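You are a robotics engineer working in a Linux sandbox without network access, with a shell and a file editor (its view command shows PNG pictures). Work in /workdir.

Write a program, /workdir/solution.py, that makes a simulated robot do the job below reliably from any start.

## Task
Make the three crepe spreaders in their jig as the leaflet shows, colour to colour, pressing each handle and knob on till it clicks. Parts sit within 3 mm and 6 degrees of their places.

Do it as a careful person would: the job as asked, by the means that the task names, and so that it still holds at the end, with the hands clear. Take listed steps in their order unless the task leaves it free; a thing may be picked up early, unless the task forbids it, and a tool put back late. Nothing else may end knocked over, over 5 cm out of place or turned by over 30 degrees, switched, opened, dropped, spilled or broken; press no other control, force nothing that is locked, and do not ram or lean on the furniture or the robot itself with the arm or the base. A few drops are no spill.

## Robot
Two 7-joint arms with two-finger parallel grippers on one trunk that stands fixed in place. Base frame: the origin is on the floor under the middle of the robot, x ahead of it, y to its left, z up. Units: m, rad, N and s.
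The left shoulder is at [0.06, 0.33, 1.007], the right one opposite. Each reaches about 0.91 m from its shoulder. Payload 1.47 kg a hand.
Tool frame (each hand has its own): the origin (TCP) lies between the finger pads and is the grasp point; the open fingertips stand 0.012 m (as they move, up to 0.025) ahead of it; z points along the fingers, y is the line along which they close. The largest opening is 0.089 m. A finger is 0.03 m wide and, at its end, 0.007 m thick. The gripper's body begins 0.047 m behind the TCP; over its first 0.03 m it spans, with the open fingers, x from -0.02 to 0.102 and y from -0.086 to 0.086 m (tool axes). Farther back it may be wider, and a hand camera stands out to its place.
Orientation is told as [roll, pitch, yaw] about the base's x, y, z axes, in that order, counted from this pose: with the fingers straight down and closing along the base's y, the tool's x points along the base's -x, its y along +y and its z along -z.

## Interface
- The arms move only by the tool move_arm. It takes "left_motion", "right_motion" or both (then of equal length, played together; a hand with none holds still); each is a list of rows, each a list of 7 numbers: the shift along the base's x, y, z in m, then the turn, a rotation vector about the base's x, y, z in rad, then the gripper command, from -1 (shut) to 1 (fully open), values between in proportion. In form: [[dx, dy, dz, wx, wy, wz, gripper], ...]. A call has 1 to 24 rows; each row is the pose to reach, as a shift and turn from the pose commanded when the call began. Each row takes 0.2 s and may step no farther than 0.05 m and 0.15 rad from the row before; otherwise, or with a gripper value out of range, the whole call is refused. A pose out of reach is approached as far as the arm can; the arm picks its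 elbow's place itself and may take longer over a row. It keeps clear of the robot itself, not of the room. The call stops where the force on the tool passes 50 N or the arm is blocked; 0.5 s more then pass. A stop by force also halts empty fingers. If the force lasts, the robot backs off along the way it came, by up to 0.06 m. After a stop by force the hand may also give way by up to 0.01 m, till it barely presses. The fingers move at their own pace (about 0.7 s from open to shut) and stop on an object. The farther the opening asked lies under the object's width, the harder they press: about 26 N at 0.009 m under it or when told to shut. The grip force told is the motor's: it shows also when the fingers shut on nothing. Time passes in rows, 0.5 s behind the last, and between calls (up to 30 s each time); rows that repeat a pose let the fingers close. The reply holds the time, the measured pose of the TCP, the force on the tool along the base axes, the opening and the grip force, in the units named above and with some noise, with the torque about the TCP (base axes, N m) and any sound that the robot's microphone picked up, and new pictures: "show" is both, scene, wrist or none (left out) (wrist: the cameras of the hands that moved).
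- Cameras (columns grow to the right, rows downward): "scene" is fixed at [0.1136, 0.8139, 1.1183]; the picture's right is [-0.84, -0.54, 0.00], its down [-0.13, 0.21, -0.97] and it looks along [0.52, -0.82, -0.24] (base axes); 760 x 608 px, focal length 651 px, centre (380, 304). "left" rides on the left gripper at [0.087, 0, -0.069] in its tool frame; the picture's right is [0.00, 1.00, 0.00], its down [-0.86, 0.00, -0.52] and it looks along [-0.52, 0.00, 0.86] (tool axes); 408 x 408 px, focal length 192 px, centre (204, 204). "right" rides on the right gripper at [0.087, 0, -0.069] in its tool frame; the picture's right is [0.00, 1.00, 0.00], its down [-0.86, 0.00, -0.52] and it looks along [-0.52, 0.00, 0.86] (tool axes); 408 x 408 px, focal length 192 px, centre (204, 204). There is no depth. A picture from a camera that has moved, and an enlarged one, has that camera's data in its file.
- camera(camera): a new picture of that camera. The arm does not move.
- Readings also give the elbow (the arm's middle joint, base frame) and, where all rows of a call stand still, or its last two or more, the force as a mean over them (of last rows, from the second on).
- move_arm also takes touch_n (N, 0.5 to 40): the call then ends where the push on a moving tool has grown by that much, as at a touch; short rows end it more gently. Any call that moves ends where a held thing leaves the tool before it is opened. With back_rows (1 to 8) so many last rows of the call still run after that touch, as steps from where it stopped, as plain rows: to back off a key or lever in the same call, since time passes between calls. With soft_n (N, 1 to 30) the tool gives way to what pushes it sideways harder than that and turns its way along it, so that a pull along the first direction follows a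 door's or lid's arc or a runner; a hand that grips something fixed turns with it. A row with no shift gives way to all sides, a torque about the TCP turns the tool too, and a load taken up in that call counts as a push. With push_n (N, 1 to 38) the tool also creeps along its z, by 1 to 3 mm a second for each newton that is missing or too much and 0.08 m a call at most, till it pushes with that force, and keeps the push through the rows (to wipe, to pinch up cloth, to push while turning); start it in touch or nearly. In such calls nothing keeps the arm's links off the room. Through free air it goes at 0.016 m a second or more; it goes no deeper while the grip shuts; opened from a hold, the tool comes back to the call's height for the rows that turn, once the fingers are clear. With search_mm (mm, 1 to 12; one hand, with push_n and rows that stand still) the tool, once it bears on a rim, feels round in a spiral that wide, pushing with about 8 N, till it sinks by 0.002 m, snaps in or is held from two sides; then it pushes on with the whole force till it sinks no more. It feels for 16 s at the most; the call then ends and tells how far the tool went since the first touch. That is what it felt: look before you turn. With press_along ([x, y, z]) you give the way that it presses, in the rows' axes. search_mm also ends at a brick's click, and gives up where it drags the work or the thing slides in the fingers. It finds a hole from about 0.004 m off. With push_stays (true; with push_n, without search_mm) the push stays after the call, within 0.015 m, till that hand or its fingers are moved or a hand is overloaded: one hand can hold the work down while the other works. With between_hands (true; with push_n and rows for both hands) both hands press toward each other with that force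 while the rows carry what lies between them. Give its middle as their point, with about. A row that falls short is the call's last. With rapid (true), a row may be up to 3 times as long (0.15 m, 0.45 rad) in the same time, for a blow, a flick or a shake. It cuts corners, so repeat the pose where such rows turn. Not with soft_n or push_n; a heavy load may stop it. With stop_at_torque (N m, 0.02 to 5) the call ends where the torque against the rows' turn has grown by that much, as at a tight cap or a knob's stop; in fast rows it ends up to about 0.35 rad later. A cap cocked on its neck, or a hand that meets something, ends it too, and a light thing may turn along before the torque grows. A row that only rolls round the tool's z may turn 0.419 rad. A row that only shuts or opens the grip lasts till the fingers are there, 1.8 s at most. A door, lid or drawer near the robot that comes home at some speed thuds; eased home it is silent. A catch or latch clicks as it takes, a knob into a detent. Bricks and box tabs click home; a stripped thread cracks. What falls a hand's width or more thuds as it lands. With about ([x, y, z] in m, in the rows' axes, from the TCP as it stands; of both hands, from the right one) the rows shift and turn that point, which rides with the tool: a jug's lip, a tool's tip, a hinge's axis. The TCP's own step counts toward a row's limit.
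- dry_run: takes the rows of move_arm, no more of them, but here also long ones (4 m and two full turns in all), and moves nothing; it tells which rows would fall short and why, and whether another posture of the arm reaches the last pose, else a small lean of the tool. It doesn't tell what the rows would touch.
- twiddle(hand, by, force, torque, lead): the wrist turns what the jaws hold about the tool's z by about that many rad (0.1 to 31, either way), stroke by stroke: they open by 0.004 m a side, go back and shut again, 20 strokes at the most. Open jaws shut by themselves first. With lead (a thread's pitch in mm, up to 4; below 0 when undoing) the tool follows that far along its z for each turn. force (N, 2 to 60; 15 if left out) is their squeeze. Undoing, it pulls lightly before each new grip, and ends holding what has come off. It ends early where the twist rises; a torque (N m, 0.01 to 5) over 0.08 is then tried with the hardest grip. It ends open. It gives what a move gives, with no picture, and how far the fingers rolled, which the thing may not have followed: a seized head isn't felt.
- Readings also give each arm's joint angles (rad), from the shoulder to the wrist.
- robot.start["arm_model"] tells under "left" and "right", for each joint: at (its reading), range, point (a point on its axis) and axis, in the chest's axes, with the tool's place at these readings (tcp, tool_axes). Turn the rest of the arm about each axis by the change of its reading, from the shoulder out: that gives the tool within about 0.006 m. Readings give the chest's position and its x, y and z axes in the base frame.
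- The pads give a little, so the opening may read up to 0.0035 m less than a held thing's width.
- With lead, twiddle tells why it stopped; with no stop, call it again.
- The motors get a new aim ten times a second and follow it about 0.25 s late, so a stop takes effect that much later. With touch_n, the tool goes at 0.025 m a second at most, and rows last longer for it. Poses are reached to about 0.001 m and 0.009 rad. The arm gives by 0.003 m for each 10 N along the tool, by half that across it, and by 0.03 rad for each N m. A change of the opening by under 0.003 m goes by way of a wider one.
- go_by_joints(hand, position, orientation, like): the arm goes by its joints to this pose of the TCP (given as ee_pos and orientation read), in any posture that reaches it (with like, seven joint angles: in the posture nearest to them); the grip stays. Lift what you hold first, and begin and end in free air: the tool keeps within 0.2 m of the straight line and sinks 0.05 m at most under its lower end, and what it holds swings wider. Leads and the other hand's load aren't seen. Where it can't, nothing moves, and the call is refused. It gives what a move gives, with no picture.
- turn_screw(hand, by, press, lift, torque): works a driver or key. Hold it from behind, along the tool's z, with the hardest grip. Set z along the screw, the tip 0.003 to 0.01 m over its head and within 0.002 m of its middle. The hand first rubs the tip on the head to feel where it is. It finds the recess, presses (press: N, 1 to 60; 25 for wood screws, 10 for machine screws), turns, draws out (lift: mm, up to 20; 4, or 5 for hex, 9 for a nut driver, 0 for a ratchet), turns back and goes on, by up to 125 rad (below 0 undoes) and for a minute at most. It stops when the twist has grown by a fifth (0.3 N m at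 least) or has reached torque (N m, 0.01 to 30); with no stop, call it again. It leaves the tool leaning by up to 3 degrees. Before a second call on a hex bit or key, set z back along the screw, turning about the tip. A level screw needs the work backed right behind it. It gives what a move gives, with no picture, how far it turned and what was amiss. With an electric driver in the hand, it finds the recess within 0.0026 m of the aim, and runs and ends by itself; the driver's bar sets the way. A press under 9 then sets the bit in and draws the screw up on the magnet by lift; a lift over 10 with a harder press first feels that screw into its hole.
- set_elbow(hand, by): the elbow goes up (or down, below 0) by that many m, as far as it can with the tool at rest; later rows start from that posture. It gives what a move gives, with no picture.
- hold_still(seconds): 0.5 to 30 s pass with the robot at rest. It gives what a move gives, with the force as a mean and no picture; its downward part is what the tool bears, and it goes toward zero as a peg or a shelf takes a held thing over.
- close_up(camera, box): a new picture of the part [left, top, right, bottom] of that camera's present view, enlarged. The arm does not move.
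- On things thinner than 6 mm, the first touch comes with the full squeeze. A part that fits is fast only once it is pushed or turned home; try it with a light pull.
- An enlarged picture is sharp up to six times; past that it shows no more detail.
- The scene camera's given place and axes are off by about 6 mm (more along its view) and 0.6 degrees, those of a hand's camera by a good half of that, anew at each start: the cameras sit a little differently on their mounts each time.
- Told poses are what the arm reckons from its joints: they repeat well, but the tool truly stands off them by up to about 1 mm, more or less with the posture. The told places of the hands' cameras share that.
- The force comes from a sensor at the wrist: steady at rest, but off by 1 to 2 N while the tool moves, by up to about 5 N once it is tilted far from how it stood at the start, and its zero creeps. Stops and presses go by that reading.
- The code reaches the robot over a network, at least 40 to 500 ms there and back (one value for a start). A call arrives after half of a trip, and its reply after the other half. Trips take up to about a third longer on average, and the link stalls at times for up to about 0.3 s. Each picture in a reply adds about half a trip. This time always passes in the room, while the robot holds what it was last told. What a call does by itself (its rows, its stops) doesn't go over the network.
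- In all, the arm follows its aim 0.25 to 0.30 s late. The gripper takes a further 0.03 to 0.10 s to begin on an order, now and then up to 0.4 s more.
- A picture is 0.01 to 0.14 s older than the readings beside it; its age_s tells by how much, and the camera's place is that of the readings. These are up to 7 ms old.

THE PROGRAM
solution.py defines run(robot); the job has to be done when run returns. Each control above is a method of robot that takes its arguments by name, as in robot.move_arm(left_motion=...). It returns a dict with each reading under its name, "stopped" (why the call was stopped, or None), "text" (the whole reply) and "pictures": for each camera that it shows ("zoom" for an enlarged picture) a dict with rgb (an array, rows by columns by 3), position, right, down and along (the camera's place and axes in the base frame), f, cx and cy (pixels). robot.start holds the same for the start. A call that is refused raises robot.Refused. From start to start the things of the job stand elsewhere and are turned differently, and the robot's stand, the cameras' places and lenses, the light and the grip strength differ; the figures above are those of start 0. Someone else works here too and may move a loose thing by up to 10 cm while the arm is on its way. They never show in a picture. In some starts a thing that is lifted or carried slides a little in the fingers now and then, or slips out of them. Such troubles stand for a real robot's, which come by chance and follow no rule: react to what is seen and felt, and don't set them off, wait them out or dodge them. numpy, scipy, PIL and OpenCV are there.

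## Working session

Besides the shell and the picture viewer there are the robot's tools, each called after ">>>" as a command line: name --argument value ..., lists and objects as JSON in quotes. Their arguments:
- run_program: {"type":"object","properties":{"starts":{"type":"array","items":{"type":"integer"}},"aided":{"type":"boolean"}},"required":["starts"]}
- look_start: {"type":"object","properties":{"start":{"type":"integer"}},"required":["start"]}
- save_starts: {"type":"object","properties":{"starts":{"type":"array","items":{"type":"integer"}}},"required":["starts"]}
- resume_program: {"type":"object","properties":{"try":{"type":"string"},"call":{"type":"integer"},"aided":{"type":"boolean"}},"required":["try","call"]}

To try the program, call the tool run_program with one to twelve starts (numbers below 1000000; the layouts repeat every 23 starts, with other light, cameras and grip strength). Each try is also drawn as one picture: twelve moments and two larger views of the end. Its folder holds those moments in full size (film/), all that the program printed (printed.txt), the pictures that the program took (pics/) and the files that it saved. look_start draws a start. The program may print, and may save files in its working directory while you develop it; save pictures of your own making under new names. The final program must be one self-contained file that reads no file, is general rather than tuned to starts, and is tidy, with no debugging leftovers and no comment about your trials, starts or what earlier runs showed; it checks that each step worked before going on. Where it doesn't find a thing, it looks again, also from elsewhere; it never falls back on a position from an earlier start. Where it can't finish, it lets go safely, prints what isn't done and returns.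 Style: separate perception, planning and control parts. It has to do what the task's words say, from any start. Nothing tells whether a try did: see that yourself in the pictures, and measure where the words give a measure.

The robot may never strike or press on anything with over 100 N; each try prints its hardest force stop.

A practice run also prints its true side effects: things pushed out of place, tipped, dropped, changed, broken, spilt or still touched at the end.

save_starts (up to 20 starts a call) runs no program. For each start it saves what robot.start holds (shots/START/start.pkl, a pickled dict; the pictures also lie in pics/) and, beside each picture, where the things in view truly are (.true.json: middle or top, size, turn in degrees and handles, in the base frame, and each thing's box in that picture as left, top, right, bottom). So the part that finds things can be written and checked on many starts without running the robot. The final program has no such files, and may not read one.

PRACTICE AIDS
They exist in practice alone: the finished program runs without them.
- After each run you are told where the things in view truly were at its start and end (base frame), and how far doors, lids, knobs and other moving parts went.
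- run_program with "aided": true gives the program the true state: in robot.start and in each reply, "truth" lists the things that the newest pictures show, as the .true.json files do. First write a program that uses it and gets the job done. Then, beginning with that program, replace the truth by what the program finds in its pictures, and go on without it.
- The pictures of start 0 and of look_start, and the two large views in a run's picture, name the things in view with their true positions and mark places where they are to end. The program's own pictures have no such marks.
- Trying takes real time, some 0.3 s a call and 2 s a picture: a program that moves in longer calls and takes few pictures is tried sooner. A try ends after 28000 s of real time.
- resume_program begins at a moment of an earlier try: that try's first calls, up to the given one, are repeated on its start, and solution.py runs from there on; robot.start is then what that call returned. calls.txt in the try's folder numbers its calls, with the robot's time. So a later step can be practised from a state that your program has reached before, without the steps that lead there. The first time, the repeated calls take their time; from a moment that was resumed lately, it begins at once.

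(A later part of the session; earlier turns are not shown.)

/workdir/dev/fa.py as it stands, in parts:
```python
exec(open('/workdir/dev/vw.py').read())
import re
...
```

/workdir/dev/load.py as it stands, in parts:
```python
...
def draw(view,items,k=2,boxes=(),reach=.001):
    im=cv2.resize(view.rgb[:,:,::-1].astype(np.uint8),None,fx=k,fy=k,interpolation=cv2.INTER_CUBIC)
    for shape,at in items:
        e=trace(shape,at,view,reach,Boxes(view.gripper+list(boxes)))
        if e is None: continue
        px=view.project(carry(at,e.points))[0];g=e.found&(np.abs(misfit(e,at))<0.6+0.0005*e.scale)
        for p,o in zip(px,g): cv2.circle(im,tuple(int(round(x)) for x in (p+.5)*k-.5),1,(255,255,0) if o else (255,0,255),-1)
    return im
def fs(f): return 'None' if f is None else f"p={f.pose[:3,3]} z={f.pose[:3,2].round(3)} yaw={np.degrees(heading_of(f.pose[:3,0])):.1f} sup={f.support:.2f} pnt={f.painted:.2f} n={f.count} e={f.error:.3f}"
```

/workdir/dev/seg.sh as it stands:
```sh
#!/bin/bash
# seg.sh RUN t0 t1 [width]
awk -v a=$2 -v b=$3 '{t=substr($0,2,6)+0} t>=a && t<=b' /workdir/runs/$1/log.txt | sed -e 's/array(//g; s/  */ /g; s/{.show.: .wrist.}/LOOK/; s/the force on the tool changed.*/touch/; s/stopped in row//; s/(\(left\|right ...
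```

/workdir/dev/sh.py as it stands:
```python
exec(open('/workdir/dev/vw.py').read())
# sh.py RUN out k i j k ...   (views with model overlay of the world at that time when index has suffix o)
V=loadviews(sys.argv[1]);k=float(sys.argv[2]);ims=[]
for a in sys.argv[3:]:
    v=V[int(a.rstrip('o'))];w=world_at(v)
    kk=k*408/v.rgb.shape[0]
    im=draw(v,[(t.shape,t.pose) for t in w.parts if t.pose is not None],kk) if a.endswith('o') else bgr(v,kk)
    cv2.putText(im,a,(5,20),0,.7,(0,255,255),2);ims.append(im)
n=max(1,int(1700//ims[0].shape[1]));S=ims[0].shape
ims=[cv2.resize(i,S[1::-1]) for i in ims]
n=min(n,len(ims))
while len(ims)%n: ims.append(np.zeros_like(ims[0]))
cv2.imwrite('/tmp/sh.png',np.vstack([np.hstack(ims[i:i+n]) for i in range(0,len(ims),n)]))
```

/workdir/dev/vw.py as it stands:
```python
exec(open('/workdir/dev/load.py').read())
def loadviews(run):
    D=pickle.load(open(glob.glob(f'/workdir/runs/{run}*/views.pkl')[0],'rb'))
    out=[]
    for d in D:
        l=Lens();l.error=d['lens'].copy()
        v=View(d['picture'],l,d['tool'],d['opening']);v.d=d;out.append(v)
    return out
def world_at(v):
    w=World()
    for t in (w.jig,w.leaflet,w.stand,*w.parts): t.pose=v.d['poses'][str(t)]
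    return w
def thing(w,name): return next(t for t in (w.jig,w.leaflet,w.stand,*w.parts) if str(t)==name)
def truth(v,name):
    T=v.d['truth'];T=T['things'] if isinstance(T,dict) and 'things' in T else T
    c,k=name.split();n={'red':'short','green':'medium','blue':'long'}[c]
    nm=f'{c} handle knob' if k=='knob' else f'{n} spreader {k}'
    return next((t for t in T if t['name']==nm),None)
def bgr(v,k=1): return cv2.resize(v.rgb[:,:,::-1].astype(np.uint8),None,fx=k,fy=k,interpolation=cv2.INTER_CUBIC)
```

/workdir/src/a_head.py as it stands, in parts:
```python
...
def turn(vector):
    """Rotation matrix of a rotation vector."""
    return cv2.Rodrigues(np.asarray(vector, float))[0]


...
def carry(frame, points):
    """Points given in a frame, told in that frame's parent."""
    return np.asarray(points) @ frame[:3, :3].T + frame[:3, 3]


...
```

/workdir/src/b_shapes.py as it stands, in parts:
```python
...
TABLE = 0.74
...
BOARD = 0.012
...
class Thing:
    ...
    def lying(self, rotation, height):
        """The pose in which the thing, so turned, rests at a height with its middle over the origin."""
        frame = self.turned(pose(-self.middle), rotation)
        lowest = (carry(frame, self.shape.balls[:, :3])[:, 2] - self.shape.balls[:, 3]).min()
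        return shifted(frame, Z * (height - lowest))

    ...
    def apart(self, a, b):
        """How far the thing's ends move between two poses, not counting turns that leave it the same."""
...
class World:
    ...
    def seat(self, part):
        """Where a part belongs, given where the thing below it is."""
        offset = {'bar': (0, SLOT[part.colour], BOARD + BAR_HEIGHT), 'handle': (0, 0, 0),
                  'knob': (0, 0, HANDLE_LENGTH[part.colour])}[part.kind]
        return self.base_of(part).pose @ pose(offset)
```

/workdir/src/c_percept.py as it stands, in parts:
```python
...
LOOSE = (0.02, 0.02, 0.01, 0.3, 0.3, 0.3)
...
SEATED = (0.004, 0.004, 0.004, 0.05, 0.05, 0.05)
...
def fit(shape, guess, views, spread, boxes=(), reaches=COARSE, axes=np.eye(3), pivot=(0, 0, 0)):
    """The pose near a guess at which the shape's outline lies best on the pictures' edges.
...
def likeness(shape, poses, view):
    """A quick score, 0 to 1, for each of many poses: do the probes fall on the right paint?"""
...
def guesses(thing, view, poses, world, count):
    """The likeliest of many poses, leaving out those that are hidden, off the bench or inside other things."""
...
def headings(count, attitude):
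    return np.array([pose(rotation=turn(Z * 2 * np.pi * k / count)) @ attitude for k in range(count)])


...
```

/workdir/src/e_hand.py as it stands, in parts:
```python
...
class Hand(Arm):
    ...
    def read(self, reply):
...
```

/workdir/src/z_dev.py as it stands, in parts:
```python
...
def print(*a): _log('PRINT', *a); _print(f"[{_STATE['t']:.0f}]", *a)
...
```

```bash
cd /workdir && dev/seg.sh 014_start55 210 255 210 | grep -v -E "^\[.{6}\] #[0-9]+ [lr] (J|[0-9]+ \[ ?-?[0-9]\.[0-9]? -?[0-9]\.[0-9]? -?[0-9]{2,3})" | cut -c1-210; grep leaflet runs/014_start55/log.txt; echo;  grep -E "PRINT|PICK|fit_sight|SET_DOWN|REARR|find_bare|find_anyhow" runs/014_start47/log.txt | sed -e 's/array(//g; s/  */ /g; s/p=\[[^]]*\] z=/z=/' | cut -c1-170 | sed -n 3,62p
```

```text
[ 221.3] #79 l 12 [ 33.6 -0.2 -223.5] p=[0.7332, 0.3528, 0.8362] w=0.0421 F=[0.6, -0.3, -0.5] q=[-0.43 0.94 0.41 1.15 0.18 1.15 -1.74] 
[ 222.4] #80 l 1 [0. 0. 0.] LOOK p=[0.7333, 0.353, 0.8367] w=0.0421 F=[0.5, -0.4, -0.4] 
[ 222.4] find_again red bar v[17] p=[0.7344 0.35 0.7595] z=[ 0. -0.001 1. ] yaw=95.1 sup=1.00 pnt=0.99 n=170 e=0.21 TRUE c=[0.734, 0.35, 0.75] tilt=0 err=[ 0.4 0. -0.5] (0.0s)
[ 228.1] #82 l 2 [0. 0. 0.] p=[0.7341, 0.3527, 0.7706] w=0.0 F=[0.6, 0.3, -0.2] 
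[ 228.1] RELEASE
[ 229.7] #83 l 2 [0. 0. 0.] p=[0.7341, 0.3527, 0.7706] w=0.0421 F=[0.7, 0.5, -0.3] 
[ 231.8] PRINT red bar: the fingers missed it
[ 231.8] FREE_HANDS
[ 231.8] FIT_PART red bar
[ 231.8] FIND red bar
[ 235.6] #86 l 11 [-34.4 0. 224.8] p=[0.6998, 0.3526, 1.0599] w=0.0421 F=[0.5, -0.5, -0.3] q=[-0.44 0.72 0.45 0.88 0.2 1.59 -1.57] 
[ 241.9] #89 l 1 [0. 0. 0.] LOOK p=[0.6291, 0.3459, 0.9574] w=0.0889 F=[0.4, 0.0, 0.4] 
[ 241.9] find_anyhow red bar v[18] p=[0.7964 0.4144 0.7606] z=[0.006 0.037 0.999] yaw=96.6 sup=0.99 pnt=0.99 n=128 e=0.27 TRUE c=[0.797, 0.414, 0.75] tilt=0 err=[-0.7 0. 0.6] (1.5s)
[ 251.4] #93 l 10 [ 74.8 0.2 -175.9] p=[0.7751, 0.4047, 0.8839] w=0.0889 F=[0.4, 0.3, 0.0] q=[-0.06 0.87 -0.06 1.03 0. 1.09 0.32] 
[ 252.5] #94 l 1 [0. 0. 0.] LOOK p=[0.775, 0.4047, 0.8843] w=0.0889 F=[0.3, 0.2, -0.2] 
[ 252.5] find_anyhow red bar v[19] p=[0.7962 0.4144 0.759 ] z=[-0.01 -0.02 1. ] yaw=-82.5 sup=0.97 pnt=0.99 n=153 e=0.21 TRUE c=[0.797, 0.414, 0.75] tilt=0 err=[-0.7 0.6 -1. ] (1.5s)
[ 252.5] fit_sightings red bar ([0.7965, 0.4146, 0.7498]), [-0.003, -0.008, 1. ])) TRUE c=[0.797, 0.414, 0.75] tilt=0
[ 252.5] PICK red bar None (0.4s)
[ 252.5] REARRANGE red bar
[ 252.5] PICK red bar None (0.6s)
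[ 252.5] PICK red bar None (0.5s)
[ 252.5] PICK red bar None (0.5s)
[ 252.5] PICK red bar None (0.6s)
[ 252.5] PRINT red bar: no grasp was found
[ 252.5] FREE_HANDS
[ 252.5] FIT_PART red bar
[ 252.5] FIND red bar
[  19.3]  leaflet (array([0.834, 0.353, 0.74 ]), -0.03)
[  31.4]  leaflet (array([0.834, 0.353, 0.74 ]), -0.035)
[  48.8]  leaflet (array([0.834, 0.351, 0.74 ]), -0.03)
[  64.1]  leaflet (array([0.834, 0.351, 0.74 ]), -0.03)
[ 185.3]  leaflet (array([0.83 , 0.349, 0.74 ]), -0.015)

[ 209.6] PICK blue bar ('right', [1.07, 0.5 ]), [-0.0029, 0. , 0.0112]), 0.042, [ 0.72, 0.88, 0.21, 0.68, -0.04, 1.11, -0.24])) (0.4s)
[ 228.9] PRINT blue bar: it slipped out
[ 240.4] find_anyhow blue bar v[25] None TRUE c=[0.568, 0.256, 0.751] tilt=90 (1.0s)
[ 240.4] find_bare_bar blue bar v[25] z=[-0.912 0.409 0.024] yaw=65.9 sup=1.00 pnt=0.85 n=64 e=0.15 TRUE c=[0.568, 0.256, 0.751] tilt=90 err=[-1.6 -4.1 7.8] (1.1s)
[ 251.3] find_anyhow blue bar v[26] None TRUE c=[0.568, 0.256, 0.751] tilt=90 (0.5s)
[ 251.3] find_bare_bar blue bar v[26] z=[-0.315 0.158 -0.936] yaw=66.3 sup=0.97 pnt=0.82 n=122 e=0.21 TRUE c=[0.568, 0.256, 0.751] tilt=90 err=[-1.3 1.8 -0.1] (1.2s)
[ 251.3] fit_sightings blue bar ([0.5696, 0.257 , 0.7519]), [-0.915, 0.401, -0.043])) TRUE c=[0.568, 0.256, 0.751] tilt=90
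[ 251.3] PICK blue bar None (0.0s)
[ 251.3] REARRANGE blue bar
[ 251.3] PICK blue bar None (1.0s)
[ 251.3] PICK blue bar ('left', [ 1.16, -0.01]), [ 0. , -0.02, -0.01]), 0.03, [ 0.28, 0.08, -0.16, 1.68, 0.04, 1.34, 1.27])) (0.6s)
[ 273.4] SET_DOWN
[ 292.3] find_anyhow blue bar v[29] z=[-0.712 0.694 0.102] yaw=45.6 sup=0.79 pnt=0.64 n=65 e=0.27 TRUE c=[0.465, 0.333, 0.751] tilt=90 err=[-12. -17.3 13.3] (0.8s)
[ 300.7] find_anyhow blue bar v[30] z=[-0.718 0.694 -0.055] yaw=45.9 sup=0.82 pnt=0.67 n=102 e=0.26 TRUE c=[0.465, 0.333, 0.751] tilt=90 err=[-11.6 -10.6 10.6] (0.9s)
[ 300.7] fit_sightings blue bar ([0.4578, 0.3256, 0.7476]), [-0.719, 0.694, 0.018])) TRUE c=[0.465, 0.333, 0.751] tilt=90
[ 300.7] PICK blue bar None (0.0s)
[ 300.7] REARRANGE blue bar
[ 300.7] PICK blue bar None (0.8s)
[ 300.7] PICK blue bar ('left', [ 0.8 , -0.01]), [ 0. , -0.02, -0.01]), 0.03, [ 0.08, -0.26, -0.06, 2.04, -0.02, 1.38, 0.83])) (0.7s)
[ 317.9] SET_DOWN
[ 336.2] find_anyhow blue bar v[33] z=[-0.003 -1. -0.03 ] yaw=-0.1 sup=0.90 pnt=0.75 n=79 e=0.21 TRUE c=[0.472, 0.319, 0.751] tilt=90 err=[-1.3 -0.4 25.3] (0.8s)
[ 344.5] find_anyhow blue bar v[34] z=[-0.002 -0.98 -0.199] yaw=0.0 sup=0.82 pnt=0.67 n=103 e=0.24 TRUE c=[0.472, 0.319, 0.751] tilt=90 err=[-9.2 -6.1 26.6] (0.5s)
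[ 344.5] fit_sightings blue bar ([0.4722, 0.3188, 0.7502]), [-0.003, -1. , -0.03 ])) TRUE c=[0.472, 0.319, 0.751] tilt=90
[ 344.5] PICK blue bar None (0.0s)
[ 344.5] REARRANGE blue bar
[ 344.5] PICK blue bar None (2.3s)
[ 344.5] PICK blue bar ('left', [-0., 0.]), [ 0. , 0.02, -0.01]), 0.03, [ 0.05, -0.23, -0. , 2.02, -0.03, 1.35, 0.05])) (1.2s)
[ 362.6] SET_DOWN
[ 381.8] find_anyhow blue bar v[37] z=[0. 0.999 0.04 ] yaw=-180.0 sup=0.83 pnt=0.68 n=75 e=0.27 TRUE c=[0.472, 0.282, 0.751] tilt=90 err=[15. -0.7 25. ] (1.9s)
[ 390.4] find_anyhow blue bar v[38] z=[ 0. -0.992 -0.126] yaw=-0.0 sup=0.78 pnt=0.63 n=89 e=0.29 TRUE c=[0.472, 0.282, 0.751] tilt=90 err=[-18.5 -3.4 13.1] (0.6s)
[ 390.4] fit_sightings blue bar ([0.4718, 0.2816, 0.7508]), [0.002, 1. , 0.029])) TRUE c=[0.472, 0.282, 0.751] tilt=90
[ 390.4] PICK blue bar None (0.0s)
[ 390.4] REARRANGE blue bar
[ 390.4] PICK blue bar None (1.0s)
[ 390.4] PICK blue bar ('left', [-0. , 0.02]), [ 0. , 0.02, -0.01]), 0.03, [ 0.13, -0.23, 0.01, 2.02, -0.03, 1.34, 0.14])) (0.7s)
[ 408.4] SET_DOWN
[ 426.5] find_anyhow blue bar v[41] z=[ 0.001 1. -0.015] yaw=-0.0 sup=0.88 pnt=0.73 n=78 e=0.24 TRUE c=[0.472, 0.306, 0.751] tilt=90 err=[-1.8 -1.8 30. ] (1.2s)
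[ 435.0] find_anyhow blue bar v[42] z=[0.005 1. 0. ] yaw=179.7 sup=0.79 pnt=0.64 n=100 e=0.28 TRUE c=[0.472, 0.306, 0.751] tilt=90 err=[16.6 7.8 29.3] (1.9s)
[ 435.0] fit_sightings blue bar ([0.4721, 0.3059, 0.7459]), [0.003, 0.999, 0.039])) TRUE c=[0.472, 0.306, 0.751] tilt=90
[ 435.0] PICK blue bar None (0.0s)
[ 435.0] REARRANGE blue bar
[ 435.0] PICK blue bar None (0.7s)
[ 435.0] PICK blue bar ('left', [-0. , -0.01]), [ 0. , 0.0225, -0.01 ]), 0.03, [ 0.09, -0.21, -0. , 2. , -0.04, 1.37, 0.09])) (0.8s)
[ 453.0] SET_DOWN
[ 471.2] find_anyhow blue bar v[45] z=[ 0.015 0.999 -0.034] yaw=-0.9 sup=0.89 pnt=0.74 n=78 e=0.21 TRUE c=[0.473, 0.336, 0.751] tilt=90 err=[-1.4 -1.5 25.2] (0.7s)
[ 479.6] find_anyhow blue bar v[46] z=[ 0.016 0.988 -0.156] yaw=179.1 sup=0.74 pnt=0.59 n=101 e=0.34 TRUE c=[0.473, 0.336, 0.751] tilt=90 err=[14.9 5.8 27.1] (1.3s)
[ 479.6] fit_sightings blue bar ([0.4735, 0.3352, 0.7462]), [0.016, 1. , 0.022])) TRUE c=[0.473, 0.336, 0.751] tilt=90
[ 479.6] PICK blue bar None (0.0s)
[ 479.6] REARRANGE blue bar
[ 479.6] PICK blue bar None (0.8s)
[ 479.6] PICK blue bar ('left', [-0.02, -0. ]), [ 0. , -0.02, -0.01]), 0.03, [ 0.01, -0.22, -0.01, 2.01, -0.02, 1.36, -0.01])) (0.6s)
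[ 497.7] SET_DOWN
[ 515.1] find_anyhow blue bar v[49] z=[-0.005 0.998 -0.06 ] yaw=-179.1 sup=0.72 pnt=0.57 n=64 e=0.45 TRUE c=[0.472, 0.349, 0.751] tilt=90 err=[ 6.8 0.9 25.8] (0.7s)
[ 523.2] find_anyhow blue bar v[50] z=[-0.981 -0.003 -0.194] yaw=-88.1 sup=0.78 pnt=0.63 n=21 e=0.52 TRUE c=[0.472, 0.349, 0.751] tilt=90 err=[ 66.2 -303.2 26.3] (0.9s)
[ 523.2] fit_sightings blue bar ([0.4719, 0.3481, 0.7466]), [-0.002, 0.997, -0.074])) TRUE c=[0.472, 0.349, 0.751] tilt=90
[ 523.2] PICK blue bar None (0.1s)
[ 523.2] REARRANGE blue bar
[ 523.2] PICK blue bar None (1.5s)
[ 523.2] PICK blue bar ('left', [ 0. , -0.01]), [ 0. , 0.0225, -0.01 ]), 0.03, [-0.1 , -0.22, 0.01, 2. , 0.08, 1.37, -0.11])) (0.6s)
[ 541.2] SET_DOWN
```

```bash
cd /workdir && dev/seg.sh 014_start47 262 284 230; dev/seg.sh 014_start47 355 372 230; grep -E "PRINT|PICK|fit_sight|SET_DOWN" runs/014_start47/log.txt | sed -e 's/array(//g; s/  */ /g; s/p=\[[^]]*\] z=/z=/' | cut -c1-150 | sed -n 50,85p; python3 dev/sh.py 014_start53 1.35 23 24 26
```

```text
[ 262.9] #124 l J p=[0.5686, 0.257, 1.0603] w=0.0424 F=[0.3, -0.5, -0.3] q=[ 0.2 0.08 -0.07 1.68 0.03 1.34 1.28] 
[ 265.7] #125 l 11 [ 0.3 0.6 -223.4] p=[0.5688, 0.2579, 0.8363] w=0.0296 F=[0.3, -0.4, -0.2] q=[ 0.26 0.3 -0.13 2.08 0.09 0.74 1.23] 
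[ 266.5] #126 l 1 [0. 0. 0.] LOOK p=[0.5688, 0.258, 0.8365] w=0.0296 F=[0.4, -0.4, -0.2] 
[ 266.5] find_again blue bar v[27] p=[0.5596 0.2606 0.7513] z=[-0.916 0.398 -0.043] yaw=66.5 sup=0.95 pnt=0.80 n=135 e=0.16 TRUE c=[0.568, 0.256, 0.751] tilt=90 err=[0.8 0.6 0.8] (0.0s)
[ 270.0] #127 l 13 [ -0.7 -0.8 -64.8] {'touch_n': 6} p=[0.5685, 0.2573, 0.7717] w=0.0296 F=[0.5, -0.7, -0.3] q=[ 0.25 0.43 -0.11 2.1 0.13 0.58 1.2 ] 
[ 271.2] #128 l 2 [0. 0. 0.] p=[0.5685, 0.2573, 0.7718] w=0.02 F=[0.3, -0.2, -0.1] 
[ 272.6] #129 l 4 [ 0. 0. 40.] p=[0.5687, 0.258, 0.8121] w=0.02 F=[0.5, -0.5, -0.9] 
[ 273.4] #130 l 1 [0. 0. 0.] LOOK p=[0.5687, 0.258, 0.8118] w=0.02 F=[0.3, -0.5, -1.2] 
[ 273.4] find_held blue bar v[28] p=[0.5612 0.2615 0.7898] z=[-0.918 0.395 -0.043] yaw=66.7 sup=0.98 pnt=0.83 n=141 e=0.14 TRUE c=[0.57, 0.256, 0.791] tilt=92 err=[ 0.4 1.5 -0.8] (1.0s)
[ 273.4] SET_DOWN
[ 277.6] #132 l 12 [-84.6 55.8 4. ] p=[0.4845, 0.3136, 0.8161] w=0.02 F=[-0.7, -0.8, -2.2] q=[ 0.42 0.7 -0.18 1.63 -0.32 1.63 1.13] 
[ 279.6] #133 l 7 [ -0.4 0.2 -30.3] {'touch_n': 6} p=[0.4834, 0.3136, 0.7852] w=0.02 F=[-0.7, -0.7, -2.0] 
[ 281.9] #134 l 8 [ 0. 0. -14.4] {'touch_n': 4} p=[0.4838, 0.3136, 0.7707] w=0.02 F=[-0.8, -0.6, -2.1] 
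[ 281.9] RELEASE
[ 283.1] #135 l 2 [0. 0. 0.] p=[0.484, 0.3138, 0.7712] w=0.0296 F=[-1.1, 0.2, 0.4] 
[ 355.7] #176 l 1 [0. 0. 0.] LOOK p=[0.4713, 0.3186, 0.8356] w=0.0304 F=[0.5, -0.2, -0.2] 
[ 355.7] find_again blue bar v[35] p=[0.4725 0.3095 0.7497] z=[-0.001 -1. -0.03 ] yaw=-0.1 sup=1.00 pnt=0.85 n=142 e=0.13 TRUE c=[0.472, 0.319, 0.751] tilt=90 err=[ 0.5 0.5 -1. ] (0.1s)
[ 359.2] #177 l 14 [ 1.1 0.3 -65.6] {'touch_n': 6} p=[0.4731, 0.3188, 0.7697] w=0.0304 F=[0.6, -0.4, -0.1] q=[ 0.02 0.2 0.02 2.46 -0.08 0.48 0.1 ] 
[ 360.4] #178 l 2 [0. 0. 0.] p=[0.473, 0.3188, 0.7696] w=0.02 F=[0.4, -0.2, 0.0] 
[ 361.8] #179 l 4 [ 0. 0. 40.] p=[0.4728, 0.3191, 0.8103] w=0.02 F=[0.7, -0.4, -0.9] 
[ 362.6] #180 l 1 [0. 0. 0.] LOOK p=[0.4729, 0.3192, 0.81] w=0.02 F=[0.4, -0.2, -0.6] 
[ 362.6] find_held blue bar v[36] p=[0.4725 0.3095 0.7898] z=[ 0. -1. -0.03] yaw=0.0 sup=1.00 pnt=0.85 n=136 e=0.12 TRUE c=[0.472, 0.319, 0.792] tilt=88 err=[ 0.5 0.5 -1.9] (1.2s)
[ 362.6] SET_DOWN
[ 366.5] #182 l 11 [ 0.1 -7.5 3.9] p=[0.4729, 0.3116, 0.8132] w=0.02 F=[0.9, -1.0, 1.2] q=[-0.37 0.34 0.01 2.25 0.94 1.17 -1.02] 
[ 368.3] #183 l 6 [ 0.1 0.1 -29.3] {'touch_n': 6} p=[0.4734, 0.3118, 0.7843] w=0.02 F=[1.0, -1.4, 1.2] 
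[ 370.9] #184 l 8 [ 0. 0. -15.4] {'touch_n': 4} p=[0.4734, 0.3117, 0.77] w=0.02 F=[0.8, -1.3, 1.9] STOP  8 : touch
[ 370.9] RELEASE
[ 655.3] fit_sightings blue bar ([0.4721, 0.369 , 0.7471]), [0.001, 0.998, 0.059])) TRUE c=[0.472, 0.369, 0.751] tilt=90
[ 655.3] PICK blue bar None (0.0s)
[ 655.3] PICK blue bar None (1.5s)
[ 655.3] PICK blue bar ('left', [-0., -0.]), [ 0. , 0.02, -0.01]), 0.03, [-0.03, -0.23, -0.03, 2.01, -0.07, 1.35, -0.04])) (0.6s)
[ 673.4] SET_DOWN
[ 698.5] fit_sightings blue bar ([0.4724, 0.3456, 0.7481]), [-0.002, 0.997, -0.081])) TRUE c=[0.472, 0.347, 0.751] tilt=90
[ 698.5] PICK blue bar None (0.0s)
[ 698.5] PICK blue bar None (0.7s)
[ 698.5] PICK blue bar ('left', [ 0., -0.]), [ 0. , -0.02, -0.01]), 0.03, [-0.11, -0.22, 0.02, 2.01, 0.09, 1.36, -0.11])) (0.6s)
[ 716.4] SET_DOWN
[ 741.6] fit_sightings blue bar ([0.4717, 0.3496, 0.7513]), [-0.005, 1. , 0.024])) TRUE c=[0.472, 0.35, 0.751] tilt=90
[ 741.6] PICK blue bar None (0.0s)
[ 741.6] PICK blue bar None (0.9s)
[ 741.6] PICK blue bar ('left', [0. , 0.01]), [ 0. , 0.02, -0.01]), 0.03, [-0.02, -0.24, -0.01, 2.03, -0.03, 1.34, -0.02])) (0.7s)
[ 759.2] SET_DOWN
[ 763.5] PRINT blue bar: it slipped out
[ 781.7] fit_sightings blue bar ([0.4671, 0.3558, 0.7473]), [0.027, 0.117, 0.993])) TRUE c=[0.467, 0.357, 0.75] tilt=0
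[ 781.7] PICK blue bar ('left', [-0.15, 0.49]), [-0.0041, 0. , 0.0134]), 0.042, [-2.22, 0.97, 2.31, 2.44, -0.69, 1. , 0.31])) (0.5s)
[ 819.8] PICK red handle ('right', [-0.02, 1.15]), [-0.0068, 0. , 0.0681]), 0.033, [-0.38, -0.02, -0.03, 2.42, -0.79, -0.51, 0.55])) (0.9s)
[ 861.0] PICK green handle ('right', [-0.58, 1.15]), [-0.0059, 0.0034, 0.0781]), 0.035, [ 0.29, 0.38, 0.22, 1.81, 1.61, -0.99, -1.11])) (0.9s)
[ 892.4] PICK blue handle ('right', [0.03, 1.3 ]), [-0.0072, 0. , 0.087 ]), 0.037, [-0.2 , 0.04, -0.05, 2.51, -0.4 , -0.74, 0.23])) (1.0s)
[ 925.6] PICK red knob ('right', [-0.26, 0.65]), [-0.0016, 0.0004, 0.0299]), 0.046, [ 0.96, -0.39, -1.04, 2.21, -0.76, 0.58, 0.63])) (1.0s)
[ 968.6] PICK green knob ('right', [-0. , 0.65]), [-0.0016, 0. , 0.0299]), 0.046, [-0.13, 0.12, 0.09, 1.9 , 0.03, 0.47, -0.07])) (0.8s)
[1010.5] PICK blue knob ('right', [-0.26, 0.65]), [-0.0016, 0.0004, 0.0299]), 0.046, [-0.29, 0.2 , 0.02, 1.8 , 0.01, 0.49, -0.03])) (0.6s)
[1073.5] PRINT All three spreaders are made.
```

View /tmp/sh.png

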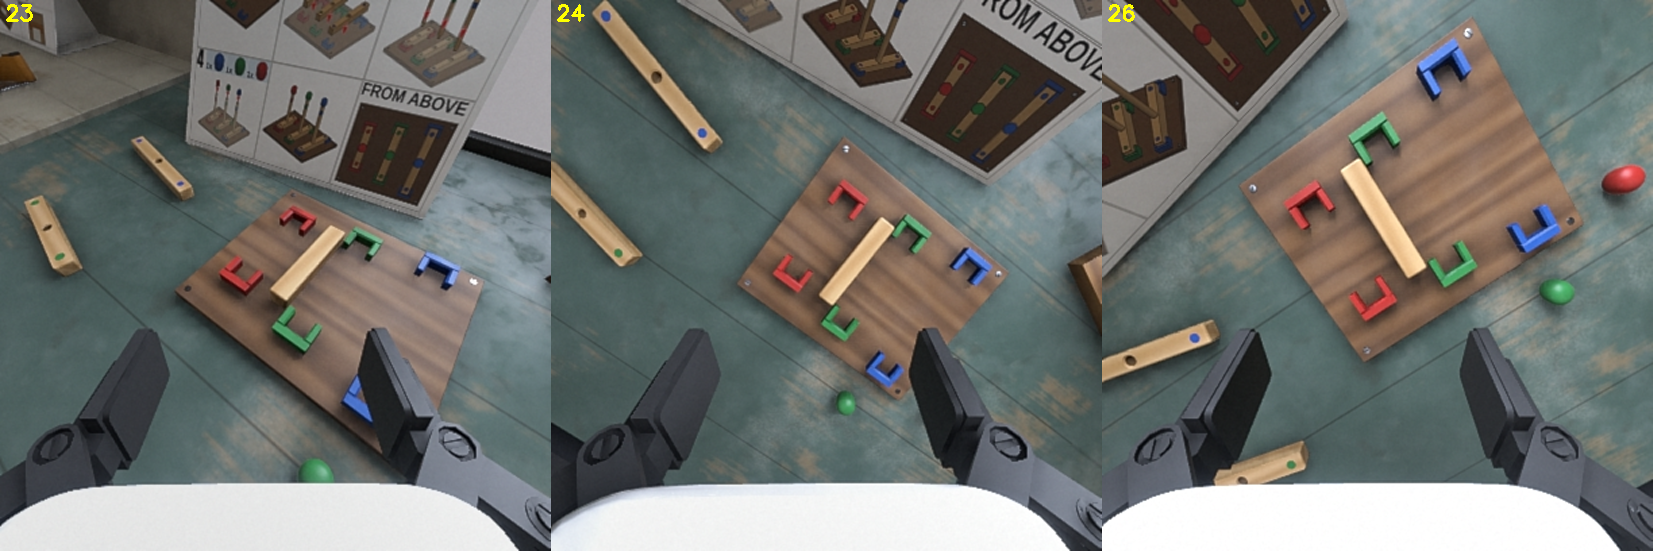

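```bash
cd /workdir && export OMP_NUM_THREADS=1 OPENBLAS_NUM_THREADS=1 && cat > /tmp/t1.py <<'E'
exec(open('/workdir/dev/vw.py').read())
V=loadviews('014_start53')
for i in (23,24,26):
    v=V[i];w=world_at(v);bar=thing(w,'red bar');t=truth(v,'red bar');print(t['centre'],t.get('turn'),t)
    bar.last_seen=np.array([.6366,.11,.8])
    boxes, steps = w.boxes(without=[bar]), np.arange(-0.15, 0.151, 0.01)
    att=np.concatenate([headings(48, bar.lying(turn(X * np.pi), TABLE + height))[:24] for height in (0, BOARD, 0.03)])
    poses = np.tile(att, (len(steps) ** 2, 1, 1))
    poses[:, :2, 3] = np.repeat(bar.last_seen[:2] + list(product(steps, steps)), len(att), 0)
    sc=likeness(bar.shape,poses,v);print('max',sc.max())
    near=np.linalg.norm(poses[:,:2,3]-t['centre'][:2],axis=1)<.008;print('near',sc[near].max(),(sc>sc[near].max()).sum())
    for g in guesses(bar,v,poses,w,8):
        f=fit(bar.shape,g,[v],LOOSE,boxes,pivot=bar.middle);print('  ',carry(g,bar.middle),likeness(bar.shape,g[None],v).round(2),fs(f))
E
python3 /tmp/t1.py
```

```text
[0.643, 0.058, 0.762] None {'name': 'short spreader bar', 'centre': [0.643, 0.058, 0.762], 'size': [0.022, 0.12, 0.02], 'yaw': 89.0, 'tilt': 180, 'foot_top_z': [0.752, 0.772]}
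max 0.7412200054774681
near 0.6148722201600956 115
   [0.6266 0.1    0.78  ] [0.74] p=[0.6411 0.0971 0.7694] z=[-0.368  0.089 -0.926] yaw=-179.7 sup=0.24 pnt=0.09 n=12 e=0.816
   [0.6466 0.11   0.762 ] [0.74] p=[0.6409 0.1039 0.7603] z=[ 0.02  -0.058 -0.998] yaw=152.4 sup=0.20 pnt=0.05 n=12 e=0.882
   [0.6366 0.12   0.78  ] [0.74] p=[0.6339 0.122  0.7697] z=[-0.041  0.026 -0.999] yaw=1.3 sup=0.48 pnt=0.33 n=27 e=0.594
   [0.6266 0.12   0.78  ] [0.73] p=[0.6241 0.1191 0.7729] z=[ 0.116 -0.036 -0.993] yaw=174.5 sup=0.51 pnt=0.36 n=32 e=0.566
   [0.5466 0.07   0.78  ] [0.72] p=[0.5531 0.0696 0.7732] z=[ 0.355  0.022 -0.935] yaw=69.6 sup=0.40 pnt=0.25 n=31 e=0.764
   [0.6366 0.09   0.78  ] [0.72] p=[0.6396 0.0848 0.7738] z=[ 0.158 -0.021 -0.987] yaw=5.4 sup=0.26 pnt=0.11 n=16 e=0.852
   [0.6366 0.1    0.78  ] [0.71] p=[0.6323 0.0973 0.7701] z=[ 0.01   0.009 -1.   ] yaw=9.1 sup=0.12 pnt=-0.03 n=7 e=0.905
   [0.6366 0.11   0.78  ] [0.71] p=[0.6353 0.1107 0.7689] z=[-0.     0.044 -0.999] yaw=158.3 sup=0.08 pnt=-0.07 n=5 e=0.945
[0.643, 0.058, 0.762] None {'name': 'short spreader bar', 'centre': [0.643, 0.058, 0.762], 'size': [0.022, 0.12, 0.02], 'yaw': 89.0, 'tilt': 180, 'foot_top_z': [0.752, 0.772]}
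max 0.7213505063619878
near 0.57300097329749 358
   [0.6366 0.09   0.75  ] [0.72] p=[0.6405 0.0901 0.7394] z=[-0.004  0.017 -1.   ] yaw=1.0 sup=0.55 pnt=0.40 n=16 e=0.622
   [0.6466 0.11   0.78  ] [0.71] p=[0.6503 0.1062 0.7721] z=[-0.005 -0.178 -0.984] yaw=19.1 sup=0.20 pnt=0.05 n=13 e=0.876
   [0.6366 0.09   0.762 ] [0.71] p=[0.6372 0.0941 0.7558] z=[-0.095  0.216 -0.972] yaw=0.9 sup=0.39 pnt=0.24 n=23 e=0.782
   [0.6366 0.11   0.78  ] [0.7] p=[0.6448 0.108  0.769 ] z=[ 0.057  0.011 -0.998] yaw=23.2 sup=0.24 pnt=0.09 n=15 e=0.871
   [0.6366 0.1    0.78  ] [0.69] p=[0.6328 0.0938 0.7776] z=[-0.035  0.027 -0.999] yaw=0.2 sup=0.44 pnt=0.29 n=28 e=0.723
   [0.6666 0.07   0.78  ] [0.69] p=[0.6665 0.0719 0.7753] z=[-0.025  0.035 -0.999] yaw=28.1 sup=0.25 pnt=0.10 n=16 e=0.856
   [0.5566 0.05   0.762 ] [0.68] p=[0.56   0.0509 0.7518] z=[-0.005  0.016 -1.   ] yaw=63.4 sup=0.26 pnt=0.11 n=11 e=0.815
   [0.5666 0.06   0.762 ] [0.68] p=[0.5683 0.0558 0.7513] z=[ 0.065  0.043 -0.997] yaw=46.5 sup=0.33 pnt=0.18 n=15 e=0.764
[0.643, 0.058, 0.762] None {'name': 'short spreader bar', 'centre': [0.643, 0.058, 0.762], 'size': [0.022, 0.12, 0.02], 'yaw': 89.0, 'tilt': 180, 'foot_top_z': [0.752, 0.772]}
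max 0.7848720898173014
near 0.6023314566247993 183
   [0.6366 0.09   0.78  ] [0.78] p=[0.6339 0.0911 0.7827] z=[ 0.018  0.136 -0.991] yaw=-0.8 sup=0.43 pnt=0.28 n=36 e=0.744
   [0.6466 0.11   0.78  ] [0.76] p=[0.6452 0.1086 0.7712] z=[-0.057 -0.093 -0.994] yaw=172.1 sup=0.12 pnt=-0.02 n=10 e=0.911
   [0.6366 0.11   0.78  ] [0.7] p=[0.6331 0.1113 0.7744] z=[ 0.067  0.073 -0.995] yaw=7.2 sup=0.18 pnt=0.03 n=15 e=0.922
   [0.6466 0.07   0.78  ] [0.69] p=[0.6451 0.071  0.7674] z=[ 0.165  0.257 -0.952] yaw=32.3 sup=0.28 pnt=0.13 n=21 e=0.837
   [0.6366 0.11   0.78  ] [0.68] p=[0.642  0.1041 0.7703] z=[ 0.044  0.028 -0.999] yaw=157.9 sup=0.19 pnt=0.04 n=15 e=0.883
   [0.5666 0.06   0.762 ] [0.68] p=[0.5661 0.0586 0.7519] z=[-0.015  0.11  -0.994] yaw=46.2 sup=0.22 pnt=0.07 n=14 e=0.841
   [0.6666 0.07   0.78  ] [0.68] p=[0.6636 0.0678 0.7688] z=[ 0.024  0.011 -1.   ] yaw=30.4 sup=0.16 pnt=0.01 n=13 e=0.886
   [0.5566 0.08   0.78  ] [0.67] p=[0.5564 0.0804 0.7659] z=[-0.136 -0.087 -0.987] yaw=74.7 sup=0.29 pnt=0.14 n=19 e=0.834
```

```bash
cd /workdir && export OMP_NUM_THREADS=1 OPENBLAS_NUM_THREADS=1 && cat > /tmp/t1.py <<'E'
exec(open('/workdir/dev/vw.py').read())
ims=[]
for run,name in (('014_start48','green handle'),('014_start49','green handle'),('014_start51','red handle')):
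  V=loadviews(run)
  for v in V[-4:]:
    w=world_at(v);p=thing(w,name);seat=w.seat(p)
    f=fit(p.shape,seat,[v],SEATED,w.boxes([p]),pivot=p.middle);print(run,fs(f),f.coloured,round(p.apart(seat,f.pose),4))
    ims.append(draw(v,[(p.shape,f.pose)],1,w.boxes([p])))
cv2.imwrite('/tmp/a.png',np.vstack([np.hstack(ims[k:k+4]) for k in (0,4,8)]))
E
python3 /tmp/t1.py
```

```text
014_start48 p=[ 0.6405 -0.0225  0.7716] z=[ 0.015 -0.017  1.   ] yaw=-0.5 sup=0.64 pnt=0.49 n=7 e=0.564 0 0.0029
014_start48 p=[ 0.6422 -0.0208  0.772 ] z=[-0.012 -0.022  1.   ] yaw=-0.4 sup=0.82 pnt=0.87 n=40 e=0.364 29 0.005
014_start48 p=[ 0.6401 -0.0287  0.7714] z=[0.006 0.022 1.   ] yaw=-0.5 sup=0.67 pnt=0.52 n=2 e=0.430 0 0.0039
014_start48 p=[ 0.6417 -0.0248  0.7711] z=[-0.004  0.001  1.   ] yaw=-0.5 sup=0.94 pnt=0.89 n=15 e=0.255 2 0.0013
014_start49 p=[0.6392 0.079  0.7716] z=[-0.025 -0.01   1.   ] yaw=-0.5 sup=0.21 pnt=0.01 n=7 e=0.843 0 0.0042
014_start49 p=[0.6449 0.079  0.7721] z=[-0.026 -0.014  1.   ] yaw=-0.5 sup=0.74 pnt=0.87 n=59 e=0.544 38 0.0076
014_start49 p=[0.641  0.0728 0.7711] z=[-0.011  0.017  1.   ] yaw=-0.5 sup=0.50 pnt=0.35 n=2 e=0.747 0 0.0037
014_start49 p=[0.6406 0.0782 0.7713] z=[-0.01  -0.008  1.   ] yaw=-0.5 sup=0.71 pnt=0.56 n=10 e=0.567 0 0.0037
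014_start51 p=[0.6425 0.1629 0.7722] z=[-0.031 -0.027  0.999] yaw=-0.2 sup=0.63 pnt=0.69 n=33 e=0.572 24 0.0049
014_start51 p=[0.6409 0.1642 0.7727] z=[-0.022 -0.042  0.999] yaw=-0.1 sup=0.65 pnt=0.82 n=40 e=0.567 31 0.0055
014_start51 p=[0.6394 0.1623 0.7726] z=[-0.003 -0.023  1.   ] yaw=-0.2 sup=0.73 pnt=0.81 n=40 e=0.449 33 0.0045
014_start51 p=[0.642  0.1642 0.7712] z=[-0.021 -0.042  0.999] yaw=-0.1 sup=0.76 pnt=0.75 n=59 e=0.521 32 0.0045
```

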